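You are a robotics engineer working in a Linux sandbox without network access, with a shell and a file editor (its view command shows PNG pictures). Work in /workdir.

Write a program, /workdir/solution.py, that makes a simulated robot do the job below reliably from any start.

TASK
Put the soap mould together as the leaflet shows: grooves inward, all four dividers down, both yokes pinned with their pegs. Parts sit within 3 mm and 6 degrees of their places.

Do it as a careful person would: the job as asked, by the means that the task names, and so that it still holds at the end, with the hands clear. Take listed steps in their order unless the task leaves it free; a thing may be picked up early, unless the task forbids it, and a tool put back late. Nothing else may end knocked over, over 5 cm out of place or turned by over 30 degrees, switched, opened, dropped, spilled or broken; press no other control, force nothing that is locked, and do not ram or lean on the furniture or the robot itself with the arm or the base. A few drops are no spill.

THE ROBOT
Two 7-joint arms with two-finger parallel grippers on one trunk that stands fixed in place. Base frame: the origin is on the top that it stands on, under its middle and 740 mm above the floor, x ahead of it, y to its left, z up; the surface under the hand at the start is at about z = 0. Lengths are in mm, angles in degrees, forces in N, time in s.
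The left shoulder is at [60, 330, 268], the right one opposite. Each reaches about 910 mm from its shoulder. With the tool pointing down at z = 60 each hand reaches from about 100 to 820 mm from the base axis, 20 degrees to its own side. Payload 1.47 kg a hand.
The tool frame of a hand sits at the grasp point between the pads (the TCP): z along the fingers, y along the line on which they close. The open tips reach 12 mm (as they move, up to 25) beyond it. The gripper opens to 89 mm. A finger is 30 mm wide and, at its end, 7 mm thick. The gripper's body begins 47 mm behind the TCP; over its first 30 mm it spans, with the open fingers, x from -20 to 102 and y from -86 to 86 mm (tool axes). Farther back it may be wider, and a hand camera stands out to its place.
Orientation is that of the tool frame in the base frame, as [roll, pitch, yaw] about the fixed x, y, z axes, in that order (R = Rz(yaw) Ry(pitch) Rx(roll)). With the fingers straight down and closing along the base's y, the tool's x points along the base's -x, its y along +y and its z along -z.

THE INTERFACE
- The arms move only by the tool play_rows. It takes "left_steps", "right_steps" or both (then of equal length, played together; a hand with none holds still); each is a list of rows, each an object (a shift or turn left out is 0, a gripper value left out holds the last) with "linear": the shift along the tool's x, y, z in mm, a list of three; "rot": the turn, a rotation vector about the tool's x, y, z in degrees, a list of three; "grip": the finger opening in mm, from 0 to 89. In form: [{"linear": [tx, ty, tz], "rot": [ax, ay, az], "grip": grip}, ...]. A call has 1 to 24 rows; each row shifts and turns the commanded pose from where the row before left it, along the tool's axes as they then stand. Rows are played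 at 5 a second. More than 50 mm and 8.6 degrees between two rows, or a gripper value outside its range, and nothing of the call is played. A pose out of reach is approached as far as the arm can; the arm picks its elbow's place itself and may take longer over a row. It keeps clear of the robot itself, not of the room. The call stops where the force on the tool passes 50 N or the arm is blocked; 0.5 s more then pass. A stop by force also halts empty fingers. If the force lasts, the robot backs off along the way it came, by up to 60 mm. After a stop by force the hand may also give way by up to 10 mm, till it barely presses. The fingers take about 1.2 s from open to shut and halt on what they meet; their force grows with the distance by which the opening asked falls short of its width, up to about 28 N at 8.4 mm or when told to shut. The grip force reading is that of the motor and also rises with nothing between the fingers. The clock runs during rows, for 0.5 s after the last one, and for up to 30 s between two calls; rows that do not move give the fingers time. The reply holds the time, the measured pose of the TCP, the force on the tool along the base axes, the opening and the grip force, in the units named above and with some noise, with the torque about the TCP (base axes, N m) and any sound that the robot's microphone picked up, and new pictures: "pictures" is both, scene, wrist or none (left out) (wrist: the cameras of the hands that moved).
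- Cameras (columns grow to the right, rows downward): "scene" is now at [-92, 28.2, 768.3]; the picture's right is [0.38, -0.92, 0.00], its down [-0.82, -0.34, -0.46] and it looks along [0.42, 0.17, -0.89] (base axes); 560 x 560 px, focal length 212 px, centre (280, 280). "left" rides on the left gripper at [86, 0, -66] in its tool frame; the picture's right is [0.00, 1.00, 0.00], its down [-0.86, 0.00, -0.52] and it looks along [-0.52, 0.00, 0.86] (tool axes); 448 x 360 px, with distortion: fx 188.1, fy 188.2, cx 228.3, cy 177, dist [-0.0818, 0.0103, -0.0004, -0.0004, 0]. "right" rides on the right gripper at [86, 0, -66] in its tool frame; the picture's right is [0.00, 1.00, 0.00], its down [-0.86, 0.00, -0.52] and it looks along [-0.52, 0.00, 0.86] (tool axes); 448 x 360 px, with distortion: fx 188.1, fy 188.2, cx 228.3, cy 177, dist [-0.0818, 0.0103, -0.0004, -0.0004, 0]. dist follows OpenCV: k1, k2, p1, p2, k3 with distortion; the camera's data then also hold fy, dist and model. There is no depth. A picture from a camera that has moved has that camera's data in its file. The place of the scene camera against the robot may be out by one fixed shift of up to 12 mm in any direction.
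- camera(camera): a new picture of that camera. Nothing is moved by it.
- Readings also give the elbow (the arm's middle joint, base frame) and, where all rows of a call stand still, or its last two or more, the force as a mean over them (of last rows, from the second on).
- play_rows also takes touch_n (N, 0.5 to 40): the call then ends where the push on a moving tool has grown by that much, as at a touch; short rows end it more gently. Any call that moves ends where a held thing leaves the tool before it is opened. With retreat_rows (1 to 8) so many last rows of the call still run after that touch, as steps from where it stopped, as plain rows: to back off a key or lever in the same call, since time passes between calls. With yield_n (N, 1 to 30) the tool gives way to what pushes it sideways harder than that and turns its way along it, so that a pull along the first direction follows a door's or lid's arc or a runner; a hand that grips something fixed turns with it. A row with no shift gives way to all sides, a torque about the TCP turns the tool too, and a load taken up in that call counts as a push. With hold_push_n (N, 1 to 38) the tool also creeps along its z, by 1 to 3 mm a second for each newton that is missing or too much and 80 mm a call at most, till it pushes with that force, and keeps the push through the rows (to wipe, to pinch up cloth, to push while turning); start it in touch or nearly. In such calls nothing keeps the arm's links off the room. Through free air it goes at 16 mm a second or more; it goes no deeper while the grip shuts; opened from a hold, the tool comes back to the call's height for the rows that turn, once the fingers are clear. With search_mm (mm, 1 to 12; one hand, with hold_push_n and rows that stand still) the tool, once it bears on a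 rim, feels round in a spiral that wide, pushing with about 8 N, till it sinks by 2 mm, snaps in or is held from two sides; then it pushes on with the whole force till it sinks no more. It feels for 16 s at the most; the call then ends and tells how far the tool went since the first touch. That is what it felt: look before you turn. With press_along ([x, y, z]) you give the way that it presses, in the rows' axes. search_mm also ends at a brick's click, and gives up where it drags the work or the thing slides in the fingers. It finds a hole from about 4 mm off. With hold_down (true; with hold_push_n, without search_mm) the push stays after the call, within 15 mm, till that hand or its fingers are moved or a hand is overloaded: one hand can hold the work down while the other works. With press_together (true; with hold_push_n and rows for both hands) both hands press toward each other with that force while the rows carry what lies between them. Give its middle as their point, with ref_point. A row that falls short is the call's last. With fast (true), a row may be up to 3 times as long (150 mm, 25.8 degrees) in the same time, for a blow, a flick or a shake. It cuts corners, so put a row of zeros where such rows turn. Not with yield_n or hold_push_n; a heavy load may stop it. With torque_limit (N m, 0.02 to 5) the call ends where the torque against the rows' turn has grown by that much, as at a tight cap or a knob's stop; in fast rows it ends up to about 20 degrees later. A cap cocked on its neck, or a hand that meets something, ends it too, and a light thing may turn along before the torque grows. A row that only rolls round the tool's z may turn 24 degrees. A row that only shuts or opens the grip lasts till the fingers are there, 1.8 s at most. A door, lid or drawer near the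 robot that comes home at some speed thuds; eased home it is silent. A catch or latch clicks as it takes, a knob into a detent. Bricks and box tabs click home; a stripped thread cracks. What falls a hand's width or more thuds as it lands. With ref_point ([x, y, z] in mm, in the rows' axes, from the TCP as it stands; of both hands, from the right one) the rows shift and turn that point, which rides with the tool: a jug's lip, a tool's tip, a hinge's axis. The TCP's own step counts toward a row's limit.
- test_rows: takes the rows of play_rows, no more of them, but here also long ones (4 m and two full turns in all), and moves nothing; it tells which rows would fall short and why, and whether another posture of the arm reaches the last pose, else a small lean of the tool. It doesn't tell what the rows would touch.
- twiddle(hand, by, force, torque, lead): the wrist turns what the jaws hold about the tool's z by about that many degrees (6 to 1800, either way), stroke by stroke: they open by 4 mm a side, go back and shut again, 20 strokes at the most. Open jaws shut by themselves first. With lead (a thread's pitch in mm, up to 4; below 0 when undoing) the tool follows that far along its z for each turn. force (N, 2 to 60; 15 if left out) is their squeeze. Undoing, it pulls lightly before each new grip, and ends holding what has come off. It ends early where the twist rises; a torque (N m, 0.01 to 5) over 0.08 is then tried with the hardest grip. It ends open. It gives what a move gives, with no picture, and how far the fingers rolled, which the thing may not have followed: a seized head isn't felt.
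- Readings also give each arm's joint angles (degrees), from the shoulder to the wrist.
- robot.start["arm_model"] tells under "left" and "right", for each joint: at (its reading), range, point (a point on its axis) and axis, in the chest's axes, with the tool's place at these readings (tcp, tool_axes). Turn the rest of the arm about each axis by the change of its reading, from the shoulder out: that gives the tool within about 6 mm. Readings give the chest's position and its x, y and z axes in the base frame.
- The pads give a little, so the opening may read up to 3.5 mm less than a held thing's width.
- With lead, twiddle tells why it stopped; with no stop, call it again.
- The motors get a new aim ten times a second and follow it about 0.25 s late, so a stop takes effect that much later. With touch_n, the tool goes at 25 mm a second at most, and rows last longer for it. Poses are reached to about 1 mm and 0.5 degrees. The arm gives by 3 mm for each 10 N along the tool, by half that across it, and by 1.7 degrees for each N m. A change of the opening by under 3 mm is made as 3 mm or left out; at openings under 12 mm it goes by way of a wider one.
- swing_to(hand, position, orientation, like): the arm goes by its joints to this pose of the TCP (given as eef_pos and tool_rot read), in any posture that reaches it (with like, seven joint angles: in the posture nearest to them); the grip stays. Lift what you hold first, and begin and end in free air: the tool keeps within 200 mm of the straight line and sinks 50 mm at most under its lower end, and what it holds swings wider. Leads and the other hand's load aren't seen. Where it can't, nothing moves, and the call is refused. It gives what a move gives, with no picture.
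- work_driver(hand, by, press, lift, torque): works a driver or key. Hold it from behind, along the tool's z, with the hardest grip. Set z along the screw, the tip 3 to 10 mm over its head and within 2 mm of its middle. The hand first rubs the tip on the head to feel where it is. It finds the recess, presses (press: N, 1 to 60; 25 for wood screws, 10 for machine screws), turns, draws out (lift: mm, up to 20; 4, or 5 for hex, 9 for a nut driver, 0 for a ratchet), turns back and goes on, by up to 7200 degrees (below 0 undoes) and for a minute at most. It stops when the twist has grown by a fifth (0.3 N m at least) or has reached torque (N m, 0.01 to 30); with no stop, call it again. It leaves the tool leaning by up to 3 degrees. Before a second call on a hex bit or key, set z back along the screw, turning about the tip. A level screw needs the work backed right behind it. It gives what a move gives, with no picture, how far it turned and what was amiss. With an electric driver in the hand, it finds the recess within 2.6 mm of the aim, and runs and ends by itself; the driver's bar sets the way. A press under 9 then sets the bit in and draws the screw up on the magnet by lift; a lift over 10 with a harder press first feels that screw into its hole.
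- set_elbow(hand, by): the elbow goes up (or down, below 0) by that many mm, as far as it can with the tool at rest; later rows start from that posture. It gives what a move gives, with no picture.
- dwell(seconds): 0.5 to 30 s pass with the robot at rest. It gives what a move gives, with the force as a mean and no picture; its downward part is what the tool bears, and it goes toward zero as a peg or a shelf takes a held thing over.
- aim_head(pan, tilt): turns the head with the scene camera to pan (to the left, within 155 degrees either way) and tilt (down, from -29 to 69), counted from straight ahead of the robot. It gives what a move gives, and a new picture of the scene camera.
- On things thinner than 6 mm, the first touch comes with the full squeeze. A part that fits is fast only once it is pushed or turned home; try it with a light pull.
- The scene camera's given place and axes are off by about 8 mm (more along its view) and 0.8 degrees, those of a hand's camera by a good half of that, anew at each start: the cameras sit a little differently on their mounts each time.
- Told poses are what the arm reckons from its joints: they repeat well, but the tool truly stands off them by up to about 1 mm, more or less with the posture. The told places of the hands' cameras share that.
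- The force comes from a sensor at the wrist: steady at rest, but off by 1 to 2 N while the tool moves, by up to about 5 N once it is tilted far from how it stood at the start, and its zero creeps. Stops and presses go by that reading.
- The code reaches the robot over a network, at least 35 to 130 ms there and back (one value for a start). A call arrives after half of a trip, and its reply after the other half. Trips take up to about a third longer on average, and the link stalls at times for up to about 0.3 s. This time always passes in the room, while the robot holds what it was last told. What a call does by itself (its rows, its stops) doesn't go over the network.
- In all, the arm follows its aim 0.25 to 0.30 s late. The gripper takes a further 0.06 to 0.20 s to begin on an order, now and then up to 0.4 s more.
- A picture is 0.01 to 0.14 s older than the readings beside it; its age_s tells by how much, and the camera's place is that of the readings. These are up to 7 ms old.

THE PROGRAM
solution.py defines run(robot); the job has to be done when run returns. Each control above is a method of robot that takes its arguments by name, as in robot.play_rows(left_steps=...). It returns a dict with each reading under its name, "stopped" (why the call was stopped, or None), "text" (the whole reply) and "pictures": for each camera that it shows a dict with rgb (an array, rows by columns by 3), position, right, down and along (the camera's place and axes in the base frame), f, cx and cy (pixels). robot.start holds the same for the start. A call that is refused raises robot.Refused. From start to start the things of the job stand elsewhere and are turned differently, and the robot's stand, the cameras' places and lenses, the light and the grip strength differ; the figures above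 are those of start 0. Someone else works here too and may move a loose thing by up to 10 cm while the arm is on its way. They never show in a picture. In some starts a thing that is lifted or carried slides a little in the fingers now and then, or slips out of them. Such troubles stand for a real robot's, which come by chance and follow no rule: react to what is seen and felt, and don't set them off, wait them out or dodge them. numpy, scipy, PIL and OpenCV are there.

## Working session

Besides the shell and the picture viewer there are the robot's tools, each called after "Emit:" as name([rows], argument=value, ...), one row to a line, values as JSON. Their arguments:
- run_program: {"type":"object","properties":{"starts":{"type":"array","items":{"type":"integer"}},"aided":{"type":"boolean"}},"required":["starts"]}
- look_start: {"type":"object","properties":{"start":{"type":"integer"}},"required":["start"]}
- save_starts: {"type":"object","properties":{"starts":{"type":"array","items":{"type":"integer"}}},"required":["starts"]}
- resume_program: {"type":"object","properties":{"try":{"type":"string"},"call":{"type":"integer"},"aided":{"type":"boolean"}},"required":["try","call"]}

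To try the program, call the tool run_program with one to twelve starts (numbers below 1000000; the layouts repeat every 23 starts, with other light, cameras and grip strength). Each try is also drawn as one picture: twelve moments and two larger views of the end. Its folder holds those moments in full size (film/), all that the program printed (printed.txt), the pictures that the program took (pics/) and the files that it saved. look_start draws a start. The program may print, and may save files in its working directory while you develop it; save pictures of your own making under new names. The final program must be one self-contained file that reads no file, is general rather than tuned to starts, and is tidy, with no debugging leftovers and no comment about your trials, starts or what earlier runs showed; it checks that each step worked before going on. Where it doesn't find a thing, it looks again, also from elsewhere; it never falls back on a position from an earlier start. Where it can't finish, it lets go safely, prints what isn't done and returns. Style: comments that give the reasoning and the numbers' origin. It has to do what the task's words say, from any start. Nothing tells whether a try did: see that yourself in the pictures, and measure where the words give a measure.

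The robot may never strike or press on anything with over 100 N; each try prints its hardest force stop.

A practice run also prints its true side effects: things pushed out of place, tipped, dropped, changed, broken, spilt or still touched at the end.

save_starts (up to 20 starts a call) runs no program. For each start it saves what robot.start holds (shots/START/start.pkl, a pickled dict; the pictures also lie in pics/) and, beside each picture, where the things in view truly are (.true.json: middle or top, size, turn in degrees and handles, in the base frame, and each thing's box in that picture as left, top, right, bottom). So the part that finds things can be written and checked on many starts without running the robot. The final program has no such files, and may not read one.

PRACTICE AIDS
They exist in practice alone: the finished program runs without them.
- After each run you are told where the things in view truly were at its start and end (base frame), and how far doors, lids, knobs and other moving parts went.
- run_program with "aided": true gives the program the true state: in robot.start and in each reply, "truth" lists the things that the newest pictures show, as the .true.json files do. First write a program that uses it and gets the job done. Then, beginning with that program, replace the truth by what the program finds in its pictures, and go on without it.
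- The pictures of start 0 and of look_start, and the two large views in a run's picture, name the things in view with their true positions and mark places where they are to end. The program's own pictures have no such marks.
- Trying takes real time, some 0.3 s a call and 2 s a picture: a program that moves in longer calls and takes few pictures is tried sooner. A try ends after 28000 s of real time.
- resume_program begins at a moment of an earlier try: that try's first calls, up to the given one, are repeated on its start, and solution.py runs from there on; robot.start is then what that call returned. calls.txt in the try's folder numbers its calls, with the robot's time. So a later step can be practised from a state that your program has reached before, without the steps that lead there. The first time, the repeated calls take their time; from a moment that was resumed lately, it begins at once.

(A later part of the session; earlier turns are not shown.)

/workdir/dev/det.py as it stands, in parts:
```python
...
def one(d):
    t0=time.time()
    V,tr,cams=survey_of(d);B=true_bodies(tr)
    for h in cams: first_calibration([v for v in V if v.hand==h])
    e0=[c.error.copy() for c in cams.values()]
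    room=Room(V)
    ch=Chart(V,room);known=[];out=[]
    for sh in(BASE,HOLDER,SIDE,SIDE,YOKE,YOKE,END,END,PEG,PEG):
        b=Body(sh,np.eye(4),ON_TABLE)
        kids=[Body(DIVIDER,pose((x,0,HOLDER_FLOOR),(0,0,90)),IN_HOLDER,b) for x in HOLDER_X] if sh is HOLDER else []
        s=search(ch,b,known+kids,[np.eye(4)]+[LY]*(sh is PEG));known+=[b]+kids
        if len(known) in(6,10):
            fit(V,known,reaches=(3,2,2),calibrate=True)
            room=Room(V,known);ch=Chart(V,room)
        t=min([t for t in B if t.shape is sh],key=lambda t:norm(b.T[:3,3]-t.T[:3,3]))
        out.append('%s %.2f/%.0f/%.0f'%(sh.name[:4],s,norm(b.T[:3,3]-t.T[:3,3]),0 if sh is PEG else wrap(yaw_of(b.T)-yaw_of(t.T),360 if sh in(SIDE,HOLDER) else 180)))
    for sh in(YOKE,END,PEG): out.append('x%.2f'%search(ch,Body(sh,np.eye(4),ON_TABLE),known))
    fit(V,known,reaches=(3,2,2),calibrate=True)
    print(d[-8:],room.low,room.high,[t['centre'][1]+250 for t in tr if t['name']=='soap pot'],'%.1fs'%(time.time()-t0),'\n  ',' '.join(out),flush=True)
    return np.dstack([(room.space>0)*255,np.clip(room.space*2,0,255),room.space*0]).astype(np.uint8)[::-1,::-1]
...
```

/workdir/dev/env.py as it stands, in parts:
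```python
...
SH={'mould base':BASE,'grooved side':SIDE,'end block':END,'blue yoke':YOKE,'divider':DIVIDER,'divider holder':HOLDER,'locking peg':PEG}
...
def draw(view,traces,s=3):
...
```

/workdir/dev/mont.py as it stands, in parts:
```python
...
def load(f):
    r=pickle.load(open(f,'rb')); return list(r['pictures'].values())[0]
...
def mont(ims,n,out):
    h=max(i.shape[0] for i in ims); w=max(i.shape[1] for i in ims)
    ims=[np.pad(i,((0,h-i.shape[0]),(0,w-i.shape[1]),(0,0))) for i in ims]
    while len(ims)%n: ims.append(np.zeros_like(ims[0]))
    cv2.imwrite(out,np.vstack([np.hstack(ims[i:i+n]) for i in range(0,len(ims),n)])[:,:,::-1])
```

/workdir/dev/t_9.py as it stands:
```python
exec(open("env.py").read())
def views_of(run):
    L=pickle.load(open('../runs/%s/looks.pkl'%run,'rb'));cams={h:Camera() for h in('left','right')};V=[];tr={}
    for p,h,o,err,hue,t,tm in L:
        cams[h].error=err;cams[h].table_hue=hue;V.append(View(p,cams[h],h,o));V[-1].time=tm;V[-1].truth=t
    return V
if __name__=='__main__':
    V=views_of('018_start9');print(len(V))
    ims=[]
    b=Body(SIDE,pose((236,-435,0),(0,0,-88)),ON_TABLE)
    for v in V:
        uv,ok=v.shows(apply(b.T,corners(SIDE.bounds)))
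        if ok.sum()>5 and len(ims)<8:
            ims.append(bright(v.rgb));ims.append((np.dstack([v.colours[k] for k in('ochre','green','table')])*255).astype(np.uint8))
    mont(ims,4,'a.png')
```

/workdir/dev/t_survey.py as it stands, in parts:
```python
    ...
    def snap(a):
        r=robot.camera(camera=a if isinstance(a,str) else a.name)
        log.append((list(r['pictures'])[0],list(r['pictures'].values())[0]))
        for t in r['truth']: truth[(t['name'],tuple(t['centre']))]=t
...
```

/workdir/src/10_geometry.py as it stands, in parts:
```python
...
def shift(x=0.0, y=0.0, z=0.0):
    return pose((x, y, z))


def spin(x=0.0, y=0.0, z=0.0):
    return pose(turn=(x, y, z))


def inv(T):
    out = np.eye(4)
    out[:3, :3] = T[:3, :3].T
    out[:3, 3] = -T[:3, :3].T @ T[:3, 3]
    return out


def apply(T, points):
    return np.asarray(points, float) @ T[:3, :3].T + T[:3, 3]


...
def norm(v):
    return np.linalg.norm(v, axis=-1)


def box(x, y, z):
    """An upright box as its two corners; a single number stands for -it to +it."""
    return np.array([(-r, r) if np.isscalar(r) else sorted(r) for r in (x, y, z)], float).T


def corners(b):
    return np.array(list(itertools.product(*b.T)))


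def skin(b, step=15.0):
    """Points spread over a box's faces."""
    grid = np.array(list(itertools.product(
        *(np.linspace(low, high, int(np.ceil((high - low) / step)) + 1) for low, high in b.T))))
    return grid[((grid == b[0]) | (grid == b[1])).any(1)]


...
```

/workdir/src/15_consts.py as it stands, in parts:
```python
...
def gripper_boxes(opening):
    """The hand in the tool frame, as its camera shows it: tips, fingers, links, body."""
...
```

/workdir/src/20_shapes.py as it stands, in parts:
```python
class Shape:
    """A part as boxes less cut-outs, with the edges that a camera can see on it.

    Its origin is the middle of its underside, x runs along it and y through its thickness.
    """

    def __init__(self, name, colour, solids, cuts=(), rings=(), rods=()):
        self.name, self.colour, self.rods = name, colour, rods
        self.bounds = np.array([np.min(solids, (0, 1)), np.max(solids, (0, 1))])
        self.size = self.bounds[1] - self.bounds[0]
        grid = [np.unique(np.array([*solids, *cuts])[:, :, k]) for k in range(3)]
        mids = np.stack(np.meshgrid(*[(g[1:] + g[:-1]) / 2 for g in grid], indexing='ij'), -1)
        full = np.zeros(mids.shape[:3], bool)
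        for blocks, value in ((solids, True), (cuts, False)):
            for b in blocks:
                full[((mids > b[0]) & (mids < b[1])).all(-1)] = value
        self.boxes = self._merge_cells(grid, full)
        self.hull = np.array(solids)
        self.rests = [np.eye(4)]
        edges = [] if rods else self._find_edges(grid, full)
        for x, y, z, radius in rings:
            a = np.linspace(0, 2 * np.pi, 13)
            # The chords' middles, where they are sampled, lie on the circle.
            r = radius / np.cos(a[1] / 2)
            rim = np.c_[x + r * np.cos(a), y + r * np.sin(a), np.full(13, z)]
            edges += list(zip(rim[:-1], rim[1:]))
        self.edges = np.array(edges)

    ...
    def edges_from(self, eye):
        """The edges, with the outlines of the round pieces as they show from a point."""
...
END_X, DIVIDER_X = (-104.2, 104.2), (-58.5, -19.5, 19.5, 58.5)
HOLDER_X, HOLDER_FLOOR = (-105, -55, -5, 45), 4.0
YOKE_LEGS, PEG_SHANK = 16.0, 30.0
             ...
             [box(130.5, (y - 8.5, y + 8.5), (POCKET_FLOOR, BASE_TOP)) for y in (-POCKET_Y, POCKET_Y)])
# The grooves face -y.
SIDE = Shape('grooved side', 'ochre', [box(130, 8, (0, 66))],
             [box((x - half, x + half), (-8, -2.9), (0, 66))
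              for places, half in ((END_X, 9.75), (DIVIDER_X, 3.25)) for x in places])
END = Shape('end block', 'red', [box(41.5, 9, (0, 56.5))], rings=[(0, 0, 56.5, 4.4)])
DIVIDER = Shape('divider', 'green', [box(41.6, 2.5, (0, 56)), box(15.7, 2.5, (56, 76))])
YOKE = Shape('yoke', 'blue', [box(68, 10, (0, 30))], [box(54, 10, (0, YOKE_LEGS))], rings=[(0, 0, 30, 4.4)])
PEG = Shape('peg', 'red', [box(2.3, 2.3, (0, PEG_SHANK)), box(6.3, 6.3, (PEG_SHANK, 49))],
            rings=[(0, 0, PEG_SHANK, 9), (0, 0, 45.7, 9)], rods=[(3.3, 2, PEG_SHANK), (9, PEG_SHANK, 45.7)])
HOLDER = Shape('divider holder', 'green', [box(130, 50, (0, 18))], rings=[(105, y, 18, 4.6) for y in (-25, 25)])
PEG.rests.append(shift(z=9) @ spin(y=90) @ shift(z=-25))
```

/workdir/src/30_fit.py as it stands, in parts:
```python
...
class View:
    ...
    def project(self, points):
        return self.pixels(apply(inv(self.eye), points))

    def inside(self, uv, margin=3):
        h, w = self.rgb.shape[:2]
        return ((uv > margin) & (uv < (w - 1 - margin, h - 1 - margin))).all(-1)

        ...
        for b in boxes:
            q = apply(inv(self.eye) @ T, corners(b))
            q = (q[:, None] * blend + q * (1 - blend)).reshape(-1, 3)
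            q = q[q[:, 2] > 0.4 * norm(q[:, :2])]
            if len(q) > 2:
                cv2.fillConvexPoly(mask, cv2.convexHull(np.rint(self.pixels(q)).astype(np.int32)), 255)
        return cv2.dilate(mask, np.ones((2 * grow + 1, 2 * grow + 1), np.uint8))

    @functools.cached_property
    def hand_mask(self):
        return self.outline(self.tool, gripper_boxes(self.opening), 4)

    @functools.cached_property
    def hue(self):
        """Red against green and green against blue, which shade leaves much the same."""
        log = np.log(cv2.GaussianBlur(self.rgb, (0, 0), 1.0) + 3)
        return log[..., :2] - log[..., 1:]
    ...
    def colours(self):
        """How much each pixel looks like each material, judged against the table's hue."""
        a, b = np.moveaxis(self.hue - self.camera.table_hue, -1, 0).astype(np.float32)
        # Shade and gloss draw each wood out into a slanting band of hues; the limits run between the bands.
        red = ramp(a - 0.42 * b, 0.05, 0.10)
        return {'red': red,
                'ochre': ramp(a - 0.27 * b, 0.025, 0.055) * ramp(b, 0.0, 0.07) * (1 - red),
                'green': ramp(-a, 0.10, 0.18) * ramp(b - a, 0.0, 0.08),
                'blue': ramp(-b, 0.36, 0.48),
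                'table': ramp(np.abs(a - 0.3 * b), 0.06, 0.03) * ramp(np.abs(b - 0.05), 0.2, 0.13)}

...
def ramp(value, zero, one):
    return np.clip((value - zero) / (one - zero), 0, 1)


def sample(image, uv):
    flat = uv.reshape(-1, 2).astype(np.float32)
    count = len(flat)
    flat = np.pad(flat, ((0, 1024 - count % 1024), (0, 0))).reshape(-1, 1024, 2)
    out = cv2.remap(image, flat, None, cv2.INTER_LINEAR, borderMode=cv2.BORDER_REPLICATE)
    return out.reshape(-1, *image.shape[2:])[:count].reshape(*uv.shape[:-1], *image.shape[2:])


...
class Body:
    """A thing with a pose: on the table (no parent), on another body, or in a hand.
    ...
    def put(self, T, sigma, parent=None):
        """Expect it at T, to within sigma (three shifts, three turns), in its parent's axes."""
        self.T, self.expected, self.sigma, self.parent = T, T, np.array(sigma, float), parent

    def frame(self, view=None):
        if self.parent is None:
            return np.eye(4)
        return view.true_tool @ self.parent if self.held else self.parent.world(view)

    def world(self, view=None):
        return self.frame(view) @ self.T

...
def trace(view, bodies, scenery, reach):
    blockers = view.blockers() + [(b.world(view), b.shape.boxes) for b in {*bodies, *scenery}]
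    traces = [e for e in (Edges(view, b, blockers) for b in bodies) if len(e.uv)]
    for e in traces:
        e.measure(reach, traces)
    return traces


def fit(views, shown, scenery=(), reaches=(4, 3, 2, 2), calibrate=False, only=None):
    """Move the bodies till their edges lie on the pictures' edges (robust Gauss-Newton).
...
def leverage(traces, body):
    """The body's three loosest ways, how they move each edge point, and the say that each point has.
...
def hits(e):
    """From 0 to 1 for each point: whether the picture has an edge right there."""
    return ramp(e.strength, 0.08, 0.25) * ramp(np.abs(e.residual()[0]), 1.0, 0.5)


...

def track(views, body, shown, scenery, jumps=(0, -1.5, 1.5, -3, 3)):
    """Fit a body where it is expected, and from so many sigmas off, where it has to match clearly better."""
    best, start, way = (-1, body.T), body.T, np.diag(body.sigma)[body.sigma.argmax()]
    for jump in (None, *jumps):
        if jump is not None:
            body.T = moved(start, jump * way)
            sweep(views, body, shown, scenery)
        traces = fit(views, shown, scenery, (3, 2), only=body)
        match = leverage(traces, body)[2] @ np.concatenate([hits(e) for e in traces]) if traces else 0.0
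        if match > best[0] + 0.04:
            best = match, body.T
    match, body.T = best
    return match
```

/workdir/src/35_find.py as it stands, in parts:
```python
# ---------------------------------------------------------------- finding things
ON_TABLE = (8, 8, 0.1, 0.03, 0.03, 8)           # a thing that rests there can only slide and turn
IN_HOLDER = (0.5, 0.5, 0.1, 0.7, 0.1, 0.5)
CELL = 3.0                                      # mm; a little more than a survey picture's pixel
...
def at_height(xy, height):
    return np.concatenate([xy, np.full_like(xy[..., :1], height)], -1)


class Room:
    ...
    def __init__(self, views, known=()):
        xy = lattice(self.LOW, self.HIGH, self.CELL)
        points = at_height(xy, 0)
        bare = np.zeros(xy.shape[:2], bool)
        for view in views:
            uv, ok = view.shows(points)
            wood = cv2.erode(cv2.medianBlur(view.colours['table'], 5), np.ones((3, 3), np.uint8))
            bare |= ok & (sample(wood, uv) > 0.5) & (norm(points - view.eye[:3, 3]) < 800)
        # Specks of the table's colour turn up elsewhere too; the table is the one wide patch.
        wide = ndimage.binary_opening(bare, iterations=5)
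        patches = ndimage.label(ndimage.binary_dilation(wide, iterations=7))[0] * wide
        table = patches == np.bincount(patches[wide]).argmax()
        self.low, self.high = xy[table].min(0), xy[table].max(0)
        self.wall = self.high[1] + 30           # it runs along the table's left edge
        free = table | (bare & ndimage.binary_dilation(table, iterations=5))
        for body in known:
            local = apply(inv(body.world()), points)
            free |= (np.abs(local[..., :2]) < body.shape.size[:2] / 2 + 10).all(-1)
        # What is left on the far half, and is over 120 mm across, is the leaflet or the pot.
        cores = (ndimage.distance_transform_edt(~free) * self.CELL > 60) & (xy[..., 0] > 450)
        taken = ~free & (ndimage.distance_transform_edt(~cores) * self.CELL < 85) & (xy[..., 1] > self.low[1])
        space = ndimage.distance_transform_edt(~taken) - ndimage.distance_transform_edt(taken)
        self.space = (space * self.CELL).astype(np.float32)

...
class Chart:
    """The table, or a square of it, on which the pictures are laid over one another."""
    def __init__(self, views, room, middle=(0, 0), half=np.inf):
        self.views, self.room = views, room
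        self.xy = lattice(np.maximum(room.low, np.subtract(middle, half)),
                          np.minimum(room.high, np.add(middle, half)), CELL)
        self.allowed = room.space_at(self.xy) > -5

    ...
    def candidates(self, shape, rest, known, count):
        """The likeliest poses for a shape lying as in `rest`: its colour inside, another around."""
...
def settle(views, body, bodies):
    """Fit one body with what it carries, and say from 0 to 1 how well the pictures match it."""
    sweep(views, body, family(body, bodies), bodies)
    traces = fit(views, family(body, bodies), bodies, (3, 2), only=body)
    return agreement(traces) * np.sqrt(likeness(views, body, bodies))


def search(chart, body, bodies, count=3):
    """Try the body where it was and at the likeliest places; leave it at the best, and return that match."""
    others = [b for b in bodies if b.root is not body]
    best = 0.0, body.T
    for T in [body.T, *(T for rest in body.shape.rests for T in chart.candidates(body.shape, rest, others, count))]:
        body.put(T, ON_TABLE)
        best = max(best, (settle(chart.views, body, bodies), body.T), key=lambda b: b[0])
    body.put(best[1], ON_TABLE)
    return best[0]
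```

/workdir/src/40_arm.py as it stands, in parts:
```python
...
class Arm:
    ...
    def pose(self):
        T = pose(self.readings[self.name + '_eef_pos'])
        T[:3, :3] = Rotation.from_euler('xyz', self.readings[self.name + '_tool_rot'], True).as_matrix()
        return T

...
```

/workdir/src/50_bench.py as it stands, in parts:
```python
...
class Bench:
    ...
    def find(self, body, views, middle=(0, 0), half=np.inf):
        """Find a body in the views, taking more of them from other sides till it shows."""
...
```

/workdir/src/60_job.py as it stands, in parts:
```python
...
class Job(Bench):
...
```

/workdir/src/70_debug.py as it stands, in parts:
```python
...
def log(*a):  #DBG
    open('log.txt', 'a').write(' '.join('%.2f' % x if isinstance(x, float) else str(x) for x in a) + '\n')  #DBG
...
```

View /workdir/runs/021_start21/film.png

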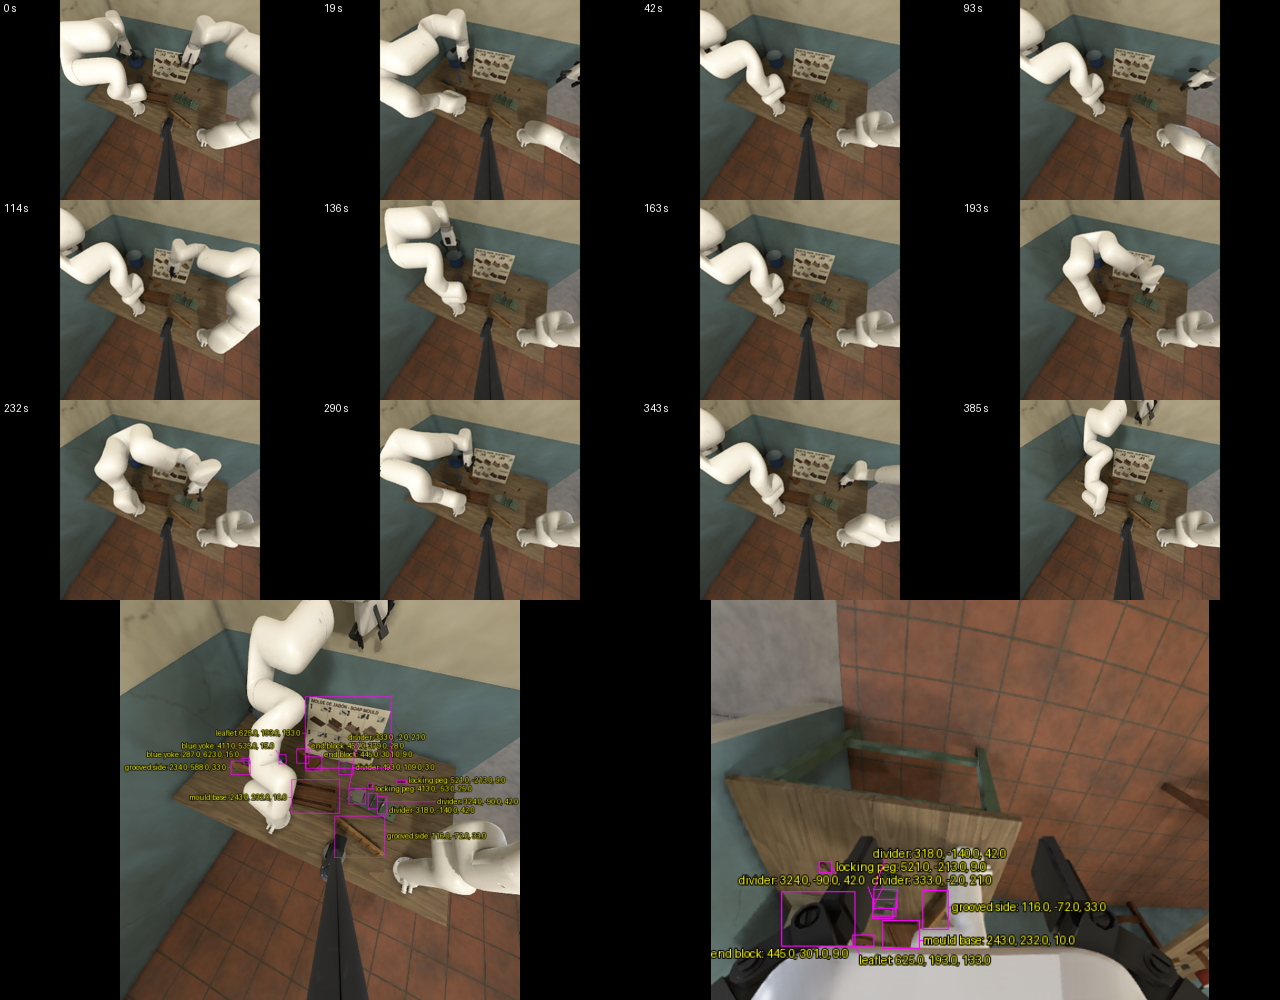

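```bash
cd /workdir
grep -h "^room" runs/018*/log.txt | cut -c1-40 | tr '\n' ' '; cp -r src dev/src_v1
python - <<'E'
import re
def sub(p,a,b,n=1):
    s=open(p).read()
    assert s.count(a)>=1,(p,a)
    open(p,'w').write(s.replace(a,b))
p='src/15_consts.py'
s=open(p).read();i=s.index('@functools.cache')
open(p,'w').write(s[:i]+'''def hand_boxes(opening):
    """The fingers, the knuckles, the body and the camera, in the tool frame."""
    rest = [box((-22, 45), min(86, opening / 2 + 48), (-80, -47)), box(40, 52, (-170, -80)),
            box((45, 104), 25, (-105, -47))]
    return np.array([*gripper_boxes(opening)[:-1], *rest])


@functools.cache
def hand_skin(opening):
    return np.concatenate([skin(b) for b in hand_boxes(opening)])
''')
p='src/20_shapes.py'
sub(p,'''    Its origin is the middle of its underside, x runs along it and y through its thickness.
    """

    def __init__(self, name, colour, solids, cuts=(), rings=(), rods=()):''','''    Its origin is the middle of its underside, x runs along it and y through its thickness.
    `falls` are the turns that bring it onto the other faces on which it can come to rest.
    """

    def __init__(self, name, colour, solids, cuts=(), rings=(), rods=(), falls=()):''')
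sub(p,'''        self.rests = [np.eye(4)]
''','''        outer = corners(self.bounds) * (np.sqrt(2), np.sqrt(2), 1) if rods else corners(self.bounds)
        self.rests = [shift(z=-apply(T, outer)[:, 2].min()) @ T for T in (np.eye(4), *falls)]
''')
s=open(p).read();i=s.index('# The grooves face -y.')
open(p,'w').write(s[:i]+'''# The grooves face -y.
SIDE = Shape('grooved side', 'ochre', [box(130, 8, (0, 66))],
             [box((x - half, x + half), (-8, -2.9), (0, 66))
              for places, half in ((END_X, 9.75), (DIVIDER_X, 3.25)) for x in places],
             falls=[spin(x=90), spin(x=-90)])
END = Shape('end block', 'red', [box(41.5, 9, (0, 56.5))], rings=[(0, 0, 56.5, 4.4)],
            falls=[spin(x=90), spin(y=90)])
DIVIDER = Shape('divider', 'steel', [box(41.6, 2.5, (0, 56)), box(15.7, 2.5, (56, 76))], falls=[spin(x=90)])
YOKE = Shape('yoke', 'blue', [box(68, 10, (0, 30))], [box(54, 10, (0, YOKE_LEGS))], rings=[(0, 0, 30, 4.4)],
             falls=[spin(x=90), spin(x=180)])
# A round piece hides at least as much as the square box that fits inside it.
PEG = Shape('peg', 'red', [box(2.3, 2.3, (0, PEG_SHANK)), box(6.3, 6.3, (PEG_SHANK, 49))],
            rings=[(0, 0, PEG_SHANK, 9), (0, 0, 45.7, 9)], rods=[(3.3, 2, PEG_SHANK), (9, PEG_SHANK, 45.7)],
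            falls=[spin(x=90), spin(x=180)])
HOLDER = Shape('divider holder', 'green', [box(130, 50, (0, 18))],
               [box((x - 3.25, x + 3.25), 42.5, (HOLDER_FLOOR, 18)) for x in HOLDER_X],
               rings=[(105, y, 18, 4.6) for y in (-25, 25)])
''')
p='src/30_fit.py'
sub(p,"""                'blue': ramp(-b, 0.36, 0.48),
""","""                'steel': 0.4 + 0.6 * ramp(-a, 0.03, 0.08),   # grey, or whatever it mirrors
                'blue': ramp(-b, 0.36, 0.48),
""")
s=open(p).read();i=s.index('def track(')
open(p,'w').write(s[:i]+'''def snap(views, body, shown, scenery):
    """Fit a body that is nearly in place, and say from 0 to 1 how well the edges that place it match."""
    traces = fit(views, shown, scenery, (3, 2), only=body)
    return leverage(traces, body)[2] @ np.concatenate([hits(e) for e in traces]) if traces else 0.0
''')
p='src/35_find.py'
sub(p,"""IN_HOLDER =""","""FALLEN = (3, 3, 2.5, 2.5, 2.5, 3)               # one that leans on something is free in all ways
IN_HOLDER =""")
sub(p,"self.wall = self.high[1] + 30           # it runs along the table's left edge","self.walls = self.high + 25             # they run along the table's far and left edges")
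sub(p,"""        self.views, self.room = views, room
""","""        self.views, self.room, self.middle, self.half = views, room, middle, half
""")
s=open(p).read();i=s.index('def search(')
open(p,'w').write(s[:i]+'''class Clues:
    """What in a view may belong to a lost part: its colour, and the edges that no known thing accounts for."""
    WAYS = 8                                    # directions of edges

    def __init__(self, view, colour, known, cloud):
        self.view, self.colour = view, view.colours[colour]
        uv, ok = view.shows(cloud)
        self.depth = np.full(np.add(view.rgb.shape[:2], 2) // 3, np.inf)
        np.minimum.at(self.depth, tuple(uv[ok].T[::-1].astype(int) // 3), norm(cloud[ok] - view.eye[:3, 3]))
        taken = view.hand_mask.copy()
        for e in trace(view, known, known, 1):
            lines = np.rint(np.stack([e.uv - e.span / 2, e.uv + e.span / 2], 1)).astype(np.int32)
            cv2.polylines(taken, list(lines), False, 255, 3)
        level = cv2.GaussianBlur(np.log(view.rgb + 25), (0, 0), 0.9)
        slopes = np.gradient(3 * level - 2 * level.mean(2, keepdims=True), axis=(1, 0))
        whole = norm(np.hypot(*slopes)) + 1e-6
        self.edges = []
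        for angle in np.arange(self.WAYS) * np.pi / self.WAYS:
            across = norm(slopes[1] * np.cos(angle) - slopes[0] * np.sin(angle))
            self.edges.append((ramp(across, 0.03, 0.12) * (across / whole) ** 6 * (taken == 0)).astype(np.float32))

    def blur(self, pixels):
        wide = np.ones((2 * pixels + 1, 2 * pixels + 1), np.uint8)
        self.near = np.array([cv2.GaussianBlur(cv2.dilate(e, wide), (0, 0), 0.7 + pixels / 2) for e in self.edges])

    def read(self, points, runs):
        """For points on edges that run this way: whether they show, and the edge and colour found there."""
        view, eye = self.view, inv(self.view.eye).astype(np.float32)
        q, way = points @ eye[:3, :3].T + eye[:3, 3], runs @ eye[:3, :3].T
        uv = view.pixels(q)
        u, v = np.moveaxis(np.clip(uv + 0.5, 0, np.subtract(view.rgb.shape[1::-1], 1)).astype(int), -1, 0)
        shows = view.inside(uv) & (view.hand_mask[v, u] == 0) & (norm(q) < self.depth[v // 3, u // 3] + 9)
        across = way[..., :2] * q[..., 2:] - q[..., :2] * way[..., 2:]
        angle = np.rint(np.arctan2(across[..., 1], across[..., 0]) / np.pi * self.WAYS).astype(int) % self.WAYS
        return shows, self.near[angle, v, u], self.colour[v, u]


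def tumbles(views, shape, known, middle, spread):
    """Likely poses of a thing that may have fallen on or against others.

    Random poses are let down onto what is known to be there, and the best are varied ever more finely.
    """
    cloud = np.concatenate([apply(b.world(), skin(piece, 2.5)) for b in known for piece in b.shape.boxes])
    clues = [Clues(view, shape.colour, known, cloud) for view in views]
    heights = np.zeros((400, 400), np.float32)
    cell = lambda p: tuple(np.clip((p[..., k] - middle[k]) / CELL + 200, 0, 399).astype(int) for k in (0, 1))
    np.maximum.at(heights, cell(cloud), cloud[:, 2])
    # Points spread evenly along the edges, and as many inside the thing.
    edges = shape.edges_from((0, 500, 0)) - shape.bounds.mean(0)
    runs = edges[:, 1] - edges[:, 0]
    steps = np.interp((np.arange(40) + 0.5) / 40, np.r_[0, np.cumsum(norm(runs))] / norm(runs).sum(), range(len(runs) + 1))
    rim, runs = edges[steps.astype(int), 0] + runs[steps.astype(int)] * (steps % 1)[:, None], runs[steps.astype(int)]
    bulk = max(shape.boxes, key=lambda b: np.prod(b[1] - b[0])) - shape.bounds.mean(0)
    inner = bulk[0] + (bulk[1] - bulk[0]) * np.array(list(itertools.product((0.15, 0.5, 0.85), (0.5,), (0.2, 0.8))))
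    points, runs = np.r_[rim, inner].astype(np.float32), np.r_[runs, inner].astype(np.float32)
    feet = np.concatenate([skin(b, 14) for b in shape.hull]).astype(np.float32) - shape.bounds.mean(0)

    def judge(xy, turns):
        R = turns.as_matrix().astype(np.float32).transpose(0, 2, 1)
        low = feet @ R + at_height(xy, 0)[:, None]
        at = np.c_[xy, (heights[cell(low)] - low[..., 2]).max(1)].astype(np.float32)
        shows, edge, colour = np.array([c.read(points @ R + at[:, None], runs @ R) for c in clues]).swapaxes(0, 1)
        mean = lambda value, part: (shows * value)[..., part].sum((0, 2)) / (shows[..., part].sum((0, 2)) + 0.2 * shows[:, 0, part].size)
        return at, mean(edge, slice(len(rim))) + 0.4 * mean(colour, slice(len(rim), None))

    count = 60000
    xy = middle + CHANCE.normal(0, spread, (count, 2))
    # Half of them lie level; the others lean, mostly about their length.
    lean = CHANCE.normal(0, (30, 10, 0), (count, 3)) * (np.arange(count) % 2)[:, None]
    turns = (Rotation.from_rotvec(np.outer(CHANCE.uniform(0, 360, count), (0, 0, 1)), True) * Rotation.from_rotvec(lean, True)
             * Rotation.from_matrix(np.array(shape.rests)[CHANCE.integers(len(shape.rests), size=count), :3, :3]))
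    for pixels, keep in ((3, 600), (2, 200), (2, 80), (1, 30), (1, 12), (0, 6)):
        for c in clues:
            c.blur(pixels)
        at, score = map(np.concatenate, zip(*(judge(xy[k:k + 3000], turns[k:k + 3000]) for k in range(0, len(xy), 3000))))
        # Only the best of each cluster goes on, so that one good guess does not crowd out the others.
        ends = turns.apply(shape.size * (0.5, 0, 0)), turns.apply(shape.size * (0, 0, 0.5))
        best = []
        for k in np.argsort(-score)[:6000]:
            if len(best) < keep and all(norm(at[best] - at[k]) + norm(ends[1][best] - ends[1][k])
                                        + np.minimum(*(norm(ends[0][best] - s * ends[0][k]) for s in (1, -1))) > 14):
                best.append(k)
        found = [pose(at[k], turns[k].as_rotvec(True)) @ shift(*-shape.bounds.mean(0)) for k in best]
        again = np.repeat(best, 12000 // keep if keep > 50 else 200)
        size = (0.7 + pixels) * CHANCE.uniform(0, 1.6, (len(again), 1))
        xy = xy[again] + size * CHANCE.normal(0, 1, (len(again), 2))
        turns = turns[again] * Rotation.from_rotvec(size * CHANCE.normal(0, 90 / shape.size[[2, 0, 0]].clip(40), (len(again), 3)), True)
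    return found


def turn_hole_up(views, body):
    """An end block looks the same either way up but for its hole: turn it over if that shows at the other side."""
    def dark(T):
        total = 0.0
        for view in views:
            uv, ok = view.shows(apply(T, [(x, 0, END.size[2]) for x in (0, -12, 12)]))
            ray = apply(inv(T), view.eye[:3, 3]) - (0, 0, END.size[2])
            hole, *face = sample(view.rgb, uv).mean(1)
            if ok.all() and ray[2] > 0.3 * norm(ray):
                total += (0.75 - hole / np.mean(face)) * ray[2] / norm(ray) * (200 / norm(ray)) ** 2
        return total

    flip = shift(z=END.size[2]) @ spin(x=180)
    if body.shape is END and dark(body.world() @ flip) > dark(body.world()) + 0.1:
        body.put(body.T @ flip, body.sigma, body.parent)
        return True
    return False


def search(chart, body, bodies, guesses=(), fallen=False):
    """Try the body at the guesses and the likeliest places; leave it at the best, and return that match.

    If it may have fallen, it is also tried on its other faces and then at any slant.
    """
    shape, others = body.shape, [b for b in bodies if b.root is not body]
    best = [0.0, body.T]

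    def attempt(poses, sigma, lead):
        for T in poses:
            body.put(T, sigma)
            match = settle(chart.views, body, bodies)
            if match > best[0] + lead:
                best[:] = match, body.T

    attempt(guesses, ON_TABLE, 0.01)
    for rest in shape.rests if fallen else shape.rests[:1]:
        attempt(chart.candidates(shape, rest, others, min(3, len(chart.views))), ON_TABLE, 0.01)
    if fallen and best[0] < SURE and others:
        middle = chart.middle if chart.half < np.inf else apply(best[1], shape.bounds.mean(0))[:2]
        # The nearest views do; with more freedom a wrong pose fits better too, so it has to lead clearly.
        near = sorted(chart.views, key=lambda v: norm(v.eye[:2, 3] - middle) - 500 * v.shows(np.r_[middle, 0])[1])
        attempt(tumbles(near[:5], shape, others, middle, 60), FALLEN, 0.05)
    body.put(best[1], ON_TABLE)
    return best[0]
''')
sub(p,"""ON_TABLE = (8""","""MATCH, SURE = 0.42, 0.62                        # true things match by 0.5 to 0.9, look-alikes by under 0.35
CHANCE = np.random.default_rng(0)
ON_TABLE = (8""")
E
cat > dev/t_find.py <<'E'
exec(open("t_9.py").read().split("if __name__")[0])
class J: pass
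def state(f):
    ids={k:v for k,v in globals().items() if isinstance(v,(Shape,type))};ids.update(robot=None,ON_TABLE=ON_TABLE)
    p=pickle.Unpickler(open(f,'rb'));p.persistent_load=ids.get;j=Job.__new__(Job);j.__dict__.update(p.load());return j
def one(a):
    run,f=a;j=state(f);V=views_of(run);shape,was,n,k=j.dropped;V=V[n-k:n]
    b=Body(shape,was,ON_TABLE);B=j.bodies+[b];t=time.time();ch=Chart(V,j.room,was[:2,3],260)
    m=search(ch,b,B,[],True);fl=turn_hole_up(V,b);T=b.T;t1=time.time()-t;t=time.time();out=[]
    c=apply(T,shape.bounds.mean(0));tr=min((x for x in V[0].truth+V[1].truth if SH.get(x['name']) is shape),key=lambda x:norm(x['centre']-c))
    im=draw(V[0],trace(V[0],[b],B,2),2)
    for P in tumbles(V,shape,j.bodies,was[:2,3],60):
        b.put(P,FALLEN);mm=settle(V,b,B);out.append('%.2f/%.0f'%(mm,norm(apply(b.T,shape.bounds.mean(0))-tr['centre'])))
    print(run[4:],shape.name,'%.2f'%m,c-tr['centre'],'up',T[2,:3],tr['tilt'],fl,'%.0fs'%t1,'| part.',*out,'%.0fs'%(time.time()-t),flush=True)
    uv=np.clip(V[0].project(c)*2,150,(746,570)).astype(int)
    return im[uv[1]-150:uv[1]+150,uv[0]-150:uv[0]+150]
if __name__=='__main__':
  from multiprocessing import Pool
  cv2.setNumThreads(0)
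  mont(Pool(2).map(one,[(r,f) for r in sys.argv[1:] for f in sorted(glob.glob('../runs/%s/s*.pkl'%r))],1),6,'a.png')
E
cd dev; OMP_NUM_THREADS=1 python t_find.py 021_start9 021_start21
```

```text
room [ -74. -510.] [808. 936.] [(array([ room [ -74. -804.] [766. 636.] [(array([ room [ -74. -414.] [ 760. 1038.] [(array room [ -74. -414.] [ 838. 1038.] [(array room [ -74. -606.] [814. 834.] [(array([ room [ -80. -708.] [862. 732.] [(array([ room [ -74. -708.] [760. 732.] [(array([ room [ -74. -414.] [ 790. 1038.] [(array room [ -74. -606.] [760. 834.] [(array([ start9 divider 0.91 [ 1.08 -0.71 -0.6 ] up [ 0.  1. -0.] 90 False 1s | part. 0.94/2 0.93/2 0.93/2 0.93/2 0.93/2 0.94/2 4s
start9 end block 0.83 [ 0.98 -0.19 -0.09] up [ 0.  1. -0.] 90 False 1s | part. 0.83/1 0.46/9 0.47/6 0.46/10 0.83/1 0.85/1 5s
start9 yoke 0.94 [ 1.45 -0.7  -0.05] up [ 0.  1. -0.] 90 False 1s | part. 0.94/2 0.82/1 0.87/1 0.36/7 0.35/13 0.58/13 5s
start9 peg 0.68 [ 0.42  1.68 -0.1 ] up [-0.  1. -0.] 90 False 1s | part. 0.55/4 0.46/21 0.52/21 0.35/25 0.66/2 0.61/1 5s
start9 grooved side 0.92 [ 1.51 -0.99 -0.04] up [-0.  1. -0.] 90 False 3s | part. 0.91/2 0.71/3 0.69/13 0.90/2 0.76/2 0.46/8 5s
start21 end block 0.74 [ 0.53  1.82 -0.06] up [-0.  1.  0.] 90 False 1s | part. 0.79/2 0.79/2 0.60/2 0.55/1 0.53/2 0.49/7 5s
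start21 yoke 0.90 [-0.06  1.58  0.15] up [0. 0. 1.] 0 False 2s | part. 0.91/2 0.89/2 0.81/2 0.42/12 0.37/13 0.36/16 5smultiprocessing.pool.RemoteTraceback: 
"""
Traceback (most recent call last):
  File "/workdir/dev/t_find.py", line 9, in one
    m=search(ch,b,B,[],True);fl=turn_hole_up(V,b);T=b.T;t1=time.time()-t;t=time.time();out=[]
  File "/workdir/src/35_find.py", line 295, in search
    near = sorted(chart.views, key=lambda v: norm(v.eye[:2, 3] - middle) - 500 * v.shows(np.r_[middle, 0])[1])
  File "/workdir/src/35_find.py", line 295, in <lambda>
    near = sorted(chart.views, key=lambda v: norm(v.eye[:2, 3] - middle) - 500 * v.shows(np.r_[middle, 0])[1])
                                                                                 ~~~~~~~^^^^^^^^^^^^^^^^^^
  File "/workdir/src/30_fit.py", line 62, in shows
    return uv, ok & (sample(self.hand_mask, uv) == 0)
                     ~~~~~~^^^^^^^^^^^^^^^^^^^^
  File "/workdir/src/30_fit.py", line 113, in sample
    return out.reshape(-1, *image.shape[2:])[:count].reshape(*uv.shape[:-1], *image.shape[2:])
           ~~~~~~~~~~~~~~~~~~~~~~~~~~~~~~~~~~~~~~~~~~~~~~~~~^^^^^^^^^^^^^^^^^^^^^^^^^^^^^^^^^^
TypeError: reshape() takes exactly 1 argument (0 given)
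"""

The above exception was the direct cause of the following exception:

Traceback (most recent call last):
  File "/workdir/dev/t_find.py", line 20, in <module>
    mont(Pool(2).map(one,[(r,f) for r in sys.argv[1:] for f in sorted(glob.glob('../runs/%s/s*.pkl'%r))],1),6,'a.png')
         ~~~~~~~~~~~^^^^^^^^^^^^^^^^^^^^^^^^^^^^^^^^^^^^^^^^^^^^^^^^^^^^^^^^^^^^^^^^^^^^^^^^^^^^^^^^^^^^^^^
TypeError: reshape() takes exactly 1 argument (0 given)
```

```bash
cd /workdir; ls; ls src dev dev/src_v1; wc -l src/*; cat dev/build.sh; cat src/00* src/10* src/15*
```

```text
dev
pics
runs
shots
solution.py
src
start0
tab.py
dev:
A.pkl
a.png
b.png
ba0.pkl
ba0.py
ba1.py
build.sh
c.png
cam0.py
col.py
det.py
env.py
fing.py
k.py
kk.py
lay.py
lay0.png
lay1.png
lg.sh
lib0.py
lint.py
log.txt
mont.py
plan.py
resume.sh
src_v1
t_9.py
t_9b.py
t_9c.py
t_clear.py
t_div.py
t_div2.py
t_drop.py
t_find.py
t_hand.py
t_pos.py
t_self.py
t_survey.py
t_track.py
v1.py
x_clear.py
x_drop.py
x_mast.py

dev/src_v1:
10_geometry.py
15_consts.py
20_shapes.py
30_fit.py
35_find.py
40_arm.py
50_bench.py
60_job.py
70_debug.py

src:
10_geometry.py
15_consts.py
20_shapes.py
30_fit.py
35_find.py
40_arm.py
50_bench.py
60_job.py
70_debug.py
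   89 src/10_geometry.py
   37 src/15_consts.py
  100 src/20_shapes.py
  351 src/30_fit.py
  298 src/35_find.py
  178 src/40_arm.py
  201 src/50_bench.py
  294 src/60_job.py
   44 src/70_debug.py
 1592 total
#!/bin/bash
cd /workdir; cat src/*.py "$@" > solution.py; python dev/lint.py
import contextlib
import functools
import itertools

import cv2
import numpy as np
from scipy import ndimage
from scipy.spatial.distance import cdist
from scipy.spatial.transform import Rotation

# ---------------------------------------------------------------- poses
# A pose is a 4 x 4 matrix. Lengths are in mm, angles in degrees, forces in N.


def pose(at=(0, 0, 0), turn=(0, 0, 0)):
    """The pose at a point, turned by a rotation vector."""
    T = np.eye(4)
    T[:3, :3] = cv2.Rodrigues(np.radians(turn))[0]
    T[:3, 3] = at
    return T


def shift(x=0.0, y=0.0, z=0.0):
    return pose((x, y, z))


def spin(x=0.0, y=0.0, z=0.0):
    return pose(turn=(x, y, z))


def inv(T):
    out = np.eye(4)
    out[:3, :3] = T[:3, :3].T
    out[:3, 3] = -T[:3, :3].T @ T[:3, 3]
    return out


def apply(T, points):
    return np.asarray(points, float) @ T[:3, :3].T + T[:3, 3]


def turn_of(R):
    return np.degrees(Rotation.from_matrix(R[:3, :3]).as_rotvec())


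def offset(T, T0):
    """Shift and turn that lead from T0 to T, in the axes that both are given in."""
    return np.r_[T[:3, 3] - T0[:3, 3], turn_of(T[:3, :3] @ T0[:3, :3].T)]


def moved(T, step):
    """T shifted and turned about its own origin: the reverse of offset."""
    out = pose(T[:3, 3] + step[:3], step[3:])
    out[:3, :3] = out[:3, :3] @ T[:3, :3]
    return out


def yaw_of(T):
    return np.degrees(np.arctan2(T[1, 0], T[0, 0]))


def wrap(angle, period=360.0):
    return (angle + period / 2) % period - period / 2


def norm(v):
    return np.linalg.norm(v, axis=-1)


def box(x, y, z):
    """An upright box as its two corners; a single number stands for -it to +it."""
    return np.array([(-r, r) if np.isscalar(r) else sorted(r) for r in (x, y, z)], float).T


def corners(b):
    return np.array(list(itertools.product(*b.T)))


def skin(b, step=15.0):
    """Points spread over a box's faces."""
    grid = np.array(list(itertools.product(
        *(np.linspace(low, high, int(np.ceil((high - low) / step)) + 1) for low, high in b.T))))
    return grid[((grid == b[0]) | (grid == b[1])).any(1)]


def box_distance(points, boxes):
    """From points to the nearest of some boxes; below zero inside one."""
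    beyond = np.maximum(boxes[:, 0] - points[:, None], points[:, None] - boxes[:, 1])
    return (norm(np.maximum(beyond, 0)) + np.minimum(beyond.max(-1), 0)).min(1)


# ---------------------------------------------------------------- the robot
# Links in the arm's plane as (out, up) at zero angles, from robot.start['arm_model'].
UPPER_ARM, FOREARM, WRIST = np.array([52.5, 293.0]), np.array([-77.5, 342.5]), np.array([76.0, 247.0])
# The hand camera in the tool frame, as told: it leans 31 degrees toward the fingers.
HAND_CAMERA = shift(86.5, 0, -66.5) @ spin(y=-31.14) @ spin(z=90)
# Likely errors, as three shifts and three turns: a camera on its mount, an arm at its told pose.
CAMERA_MOUNT = np.array([4, 4, 8, 0.35, 0.35, 0.35])
ARM_SLACK = np.array([0.35, 0.35, 0.35, 0.04, 0.04, 0.04])
EDGE_NOISE = 0.4                # pixels, on a clear edge


def tip_reach(opening):
    """How far the finger tips stand beyond the TCP: they come forward on an arc as they shut."""
    return np.interp(opening, (0, 20, 40, 60, 75, 89), (25, 24.8, 23.3, 20, 16.5, 12))


def gripper_boxes(opening):
    """The hand in the tool frame, as its camera shows it: tips, fingers, links, body."""
    tip, half = tip_reach(opening), opening / 2
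    pieces = [(15, half, half + 7, tip - 17, tip), (15, half, half + 12, tip - 37, tip - 15),
              (18, half + 2, half + 22, tip - 50, tip - 35), (18, half + 2, half + 42, -50, tip - 45)]
    return np.array([box(x, (s * y0, s * y1), (z0, z1)) for x, y0, y1, z0, z1 in pieces for s in (1, -1)]
                    + [box((-20, 45), 86, (-120, -47))])


def hand_boxes(opening):
    """The fingers, the knuckles, the body and the camera, in the tool frame."""
    rest = [box((-22, 45), min(86, opening / 2 + 48), (-80, -47)), box(40, 52, (-170, -80)),
            box((45, 104), 25, (-105, -47))]
    return np.array([*gripper_boxes(opening)[:-1], *rest])


@functools.cache
def hand_skin(opening):
    return np.concatenate([skin(b) for b in hand_boxes(opening)])cat: 'src/00*': No such file or directory
```

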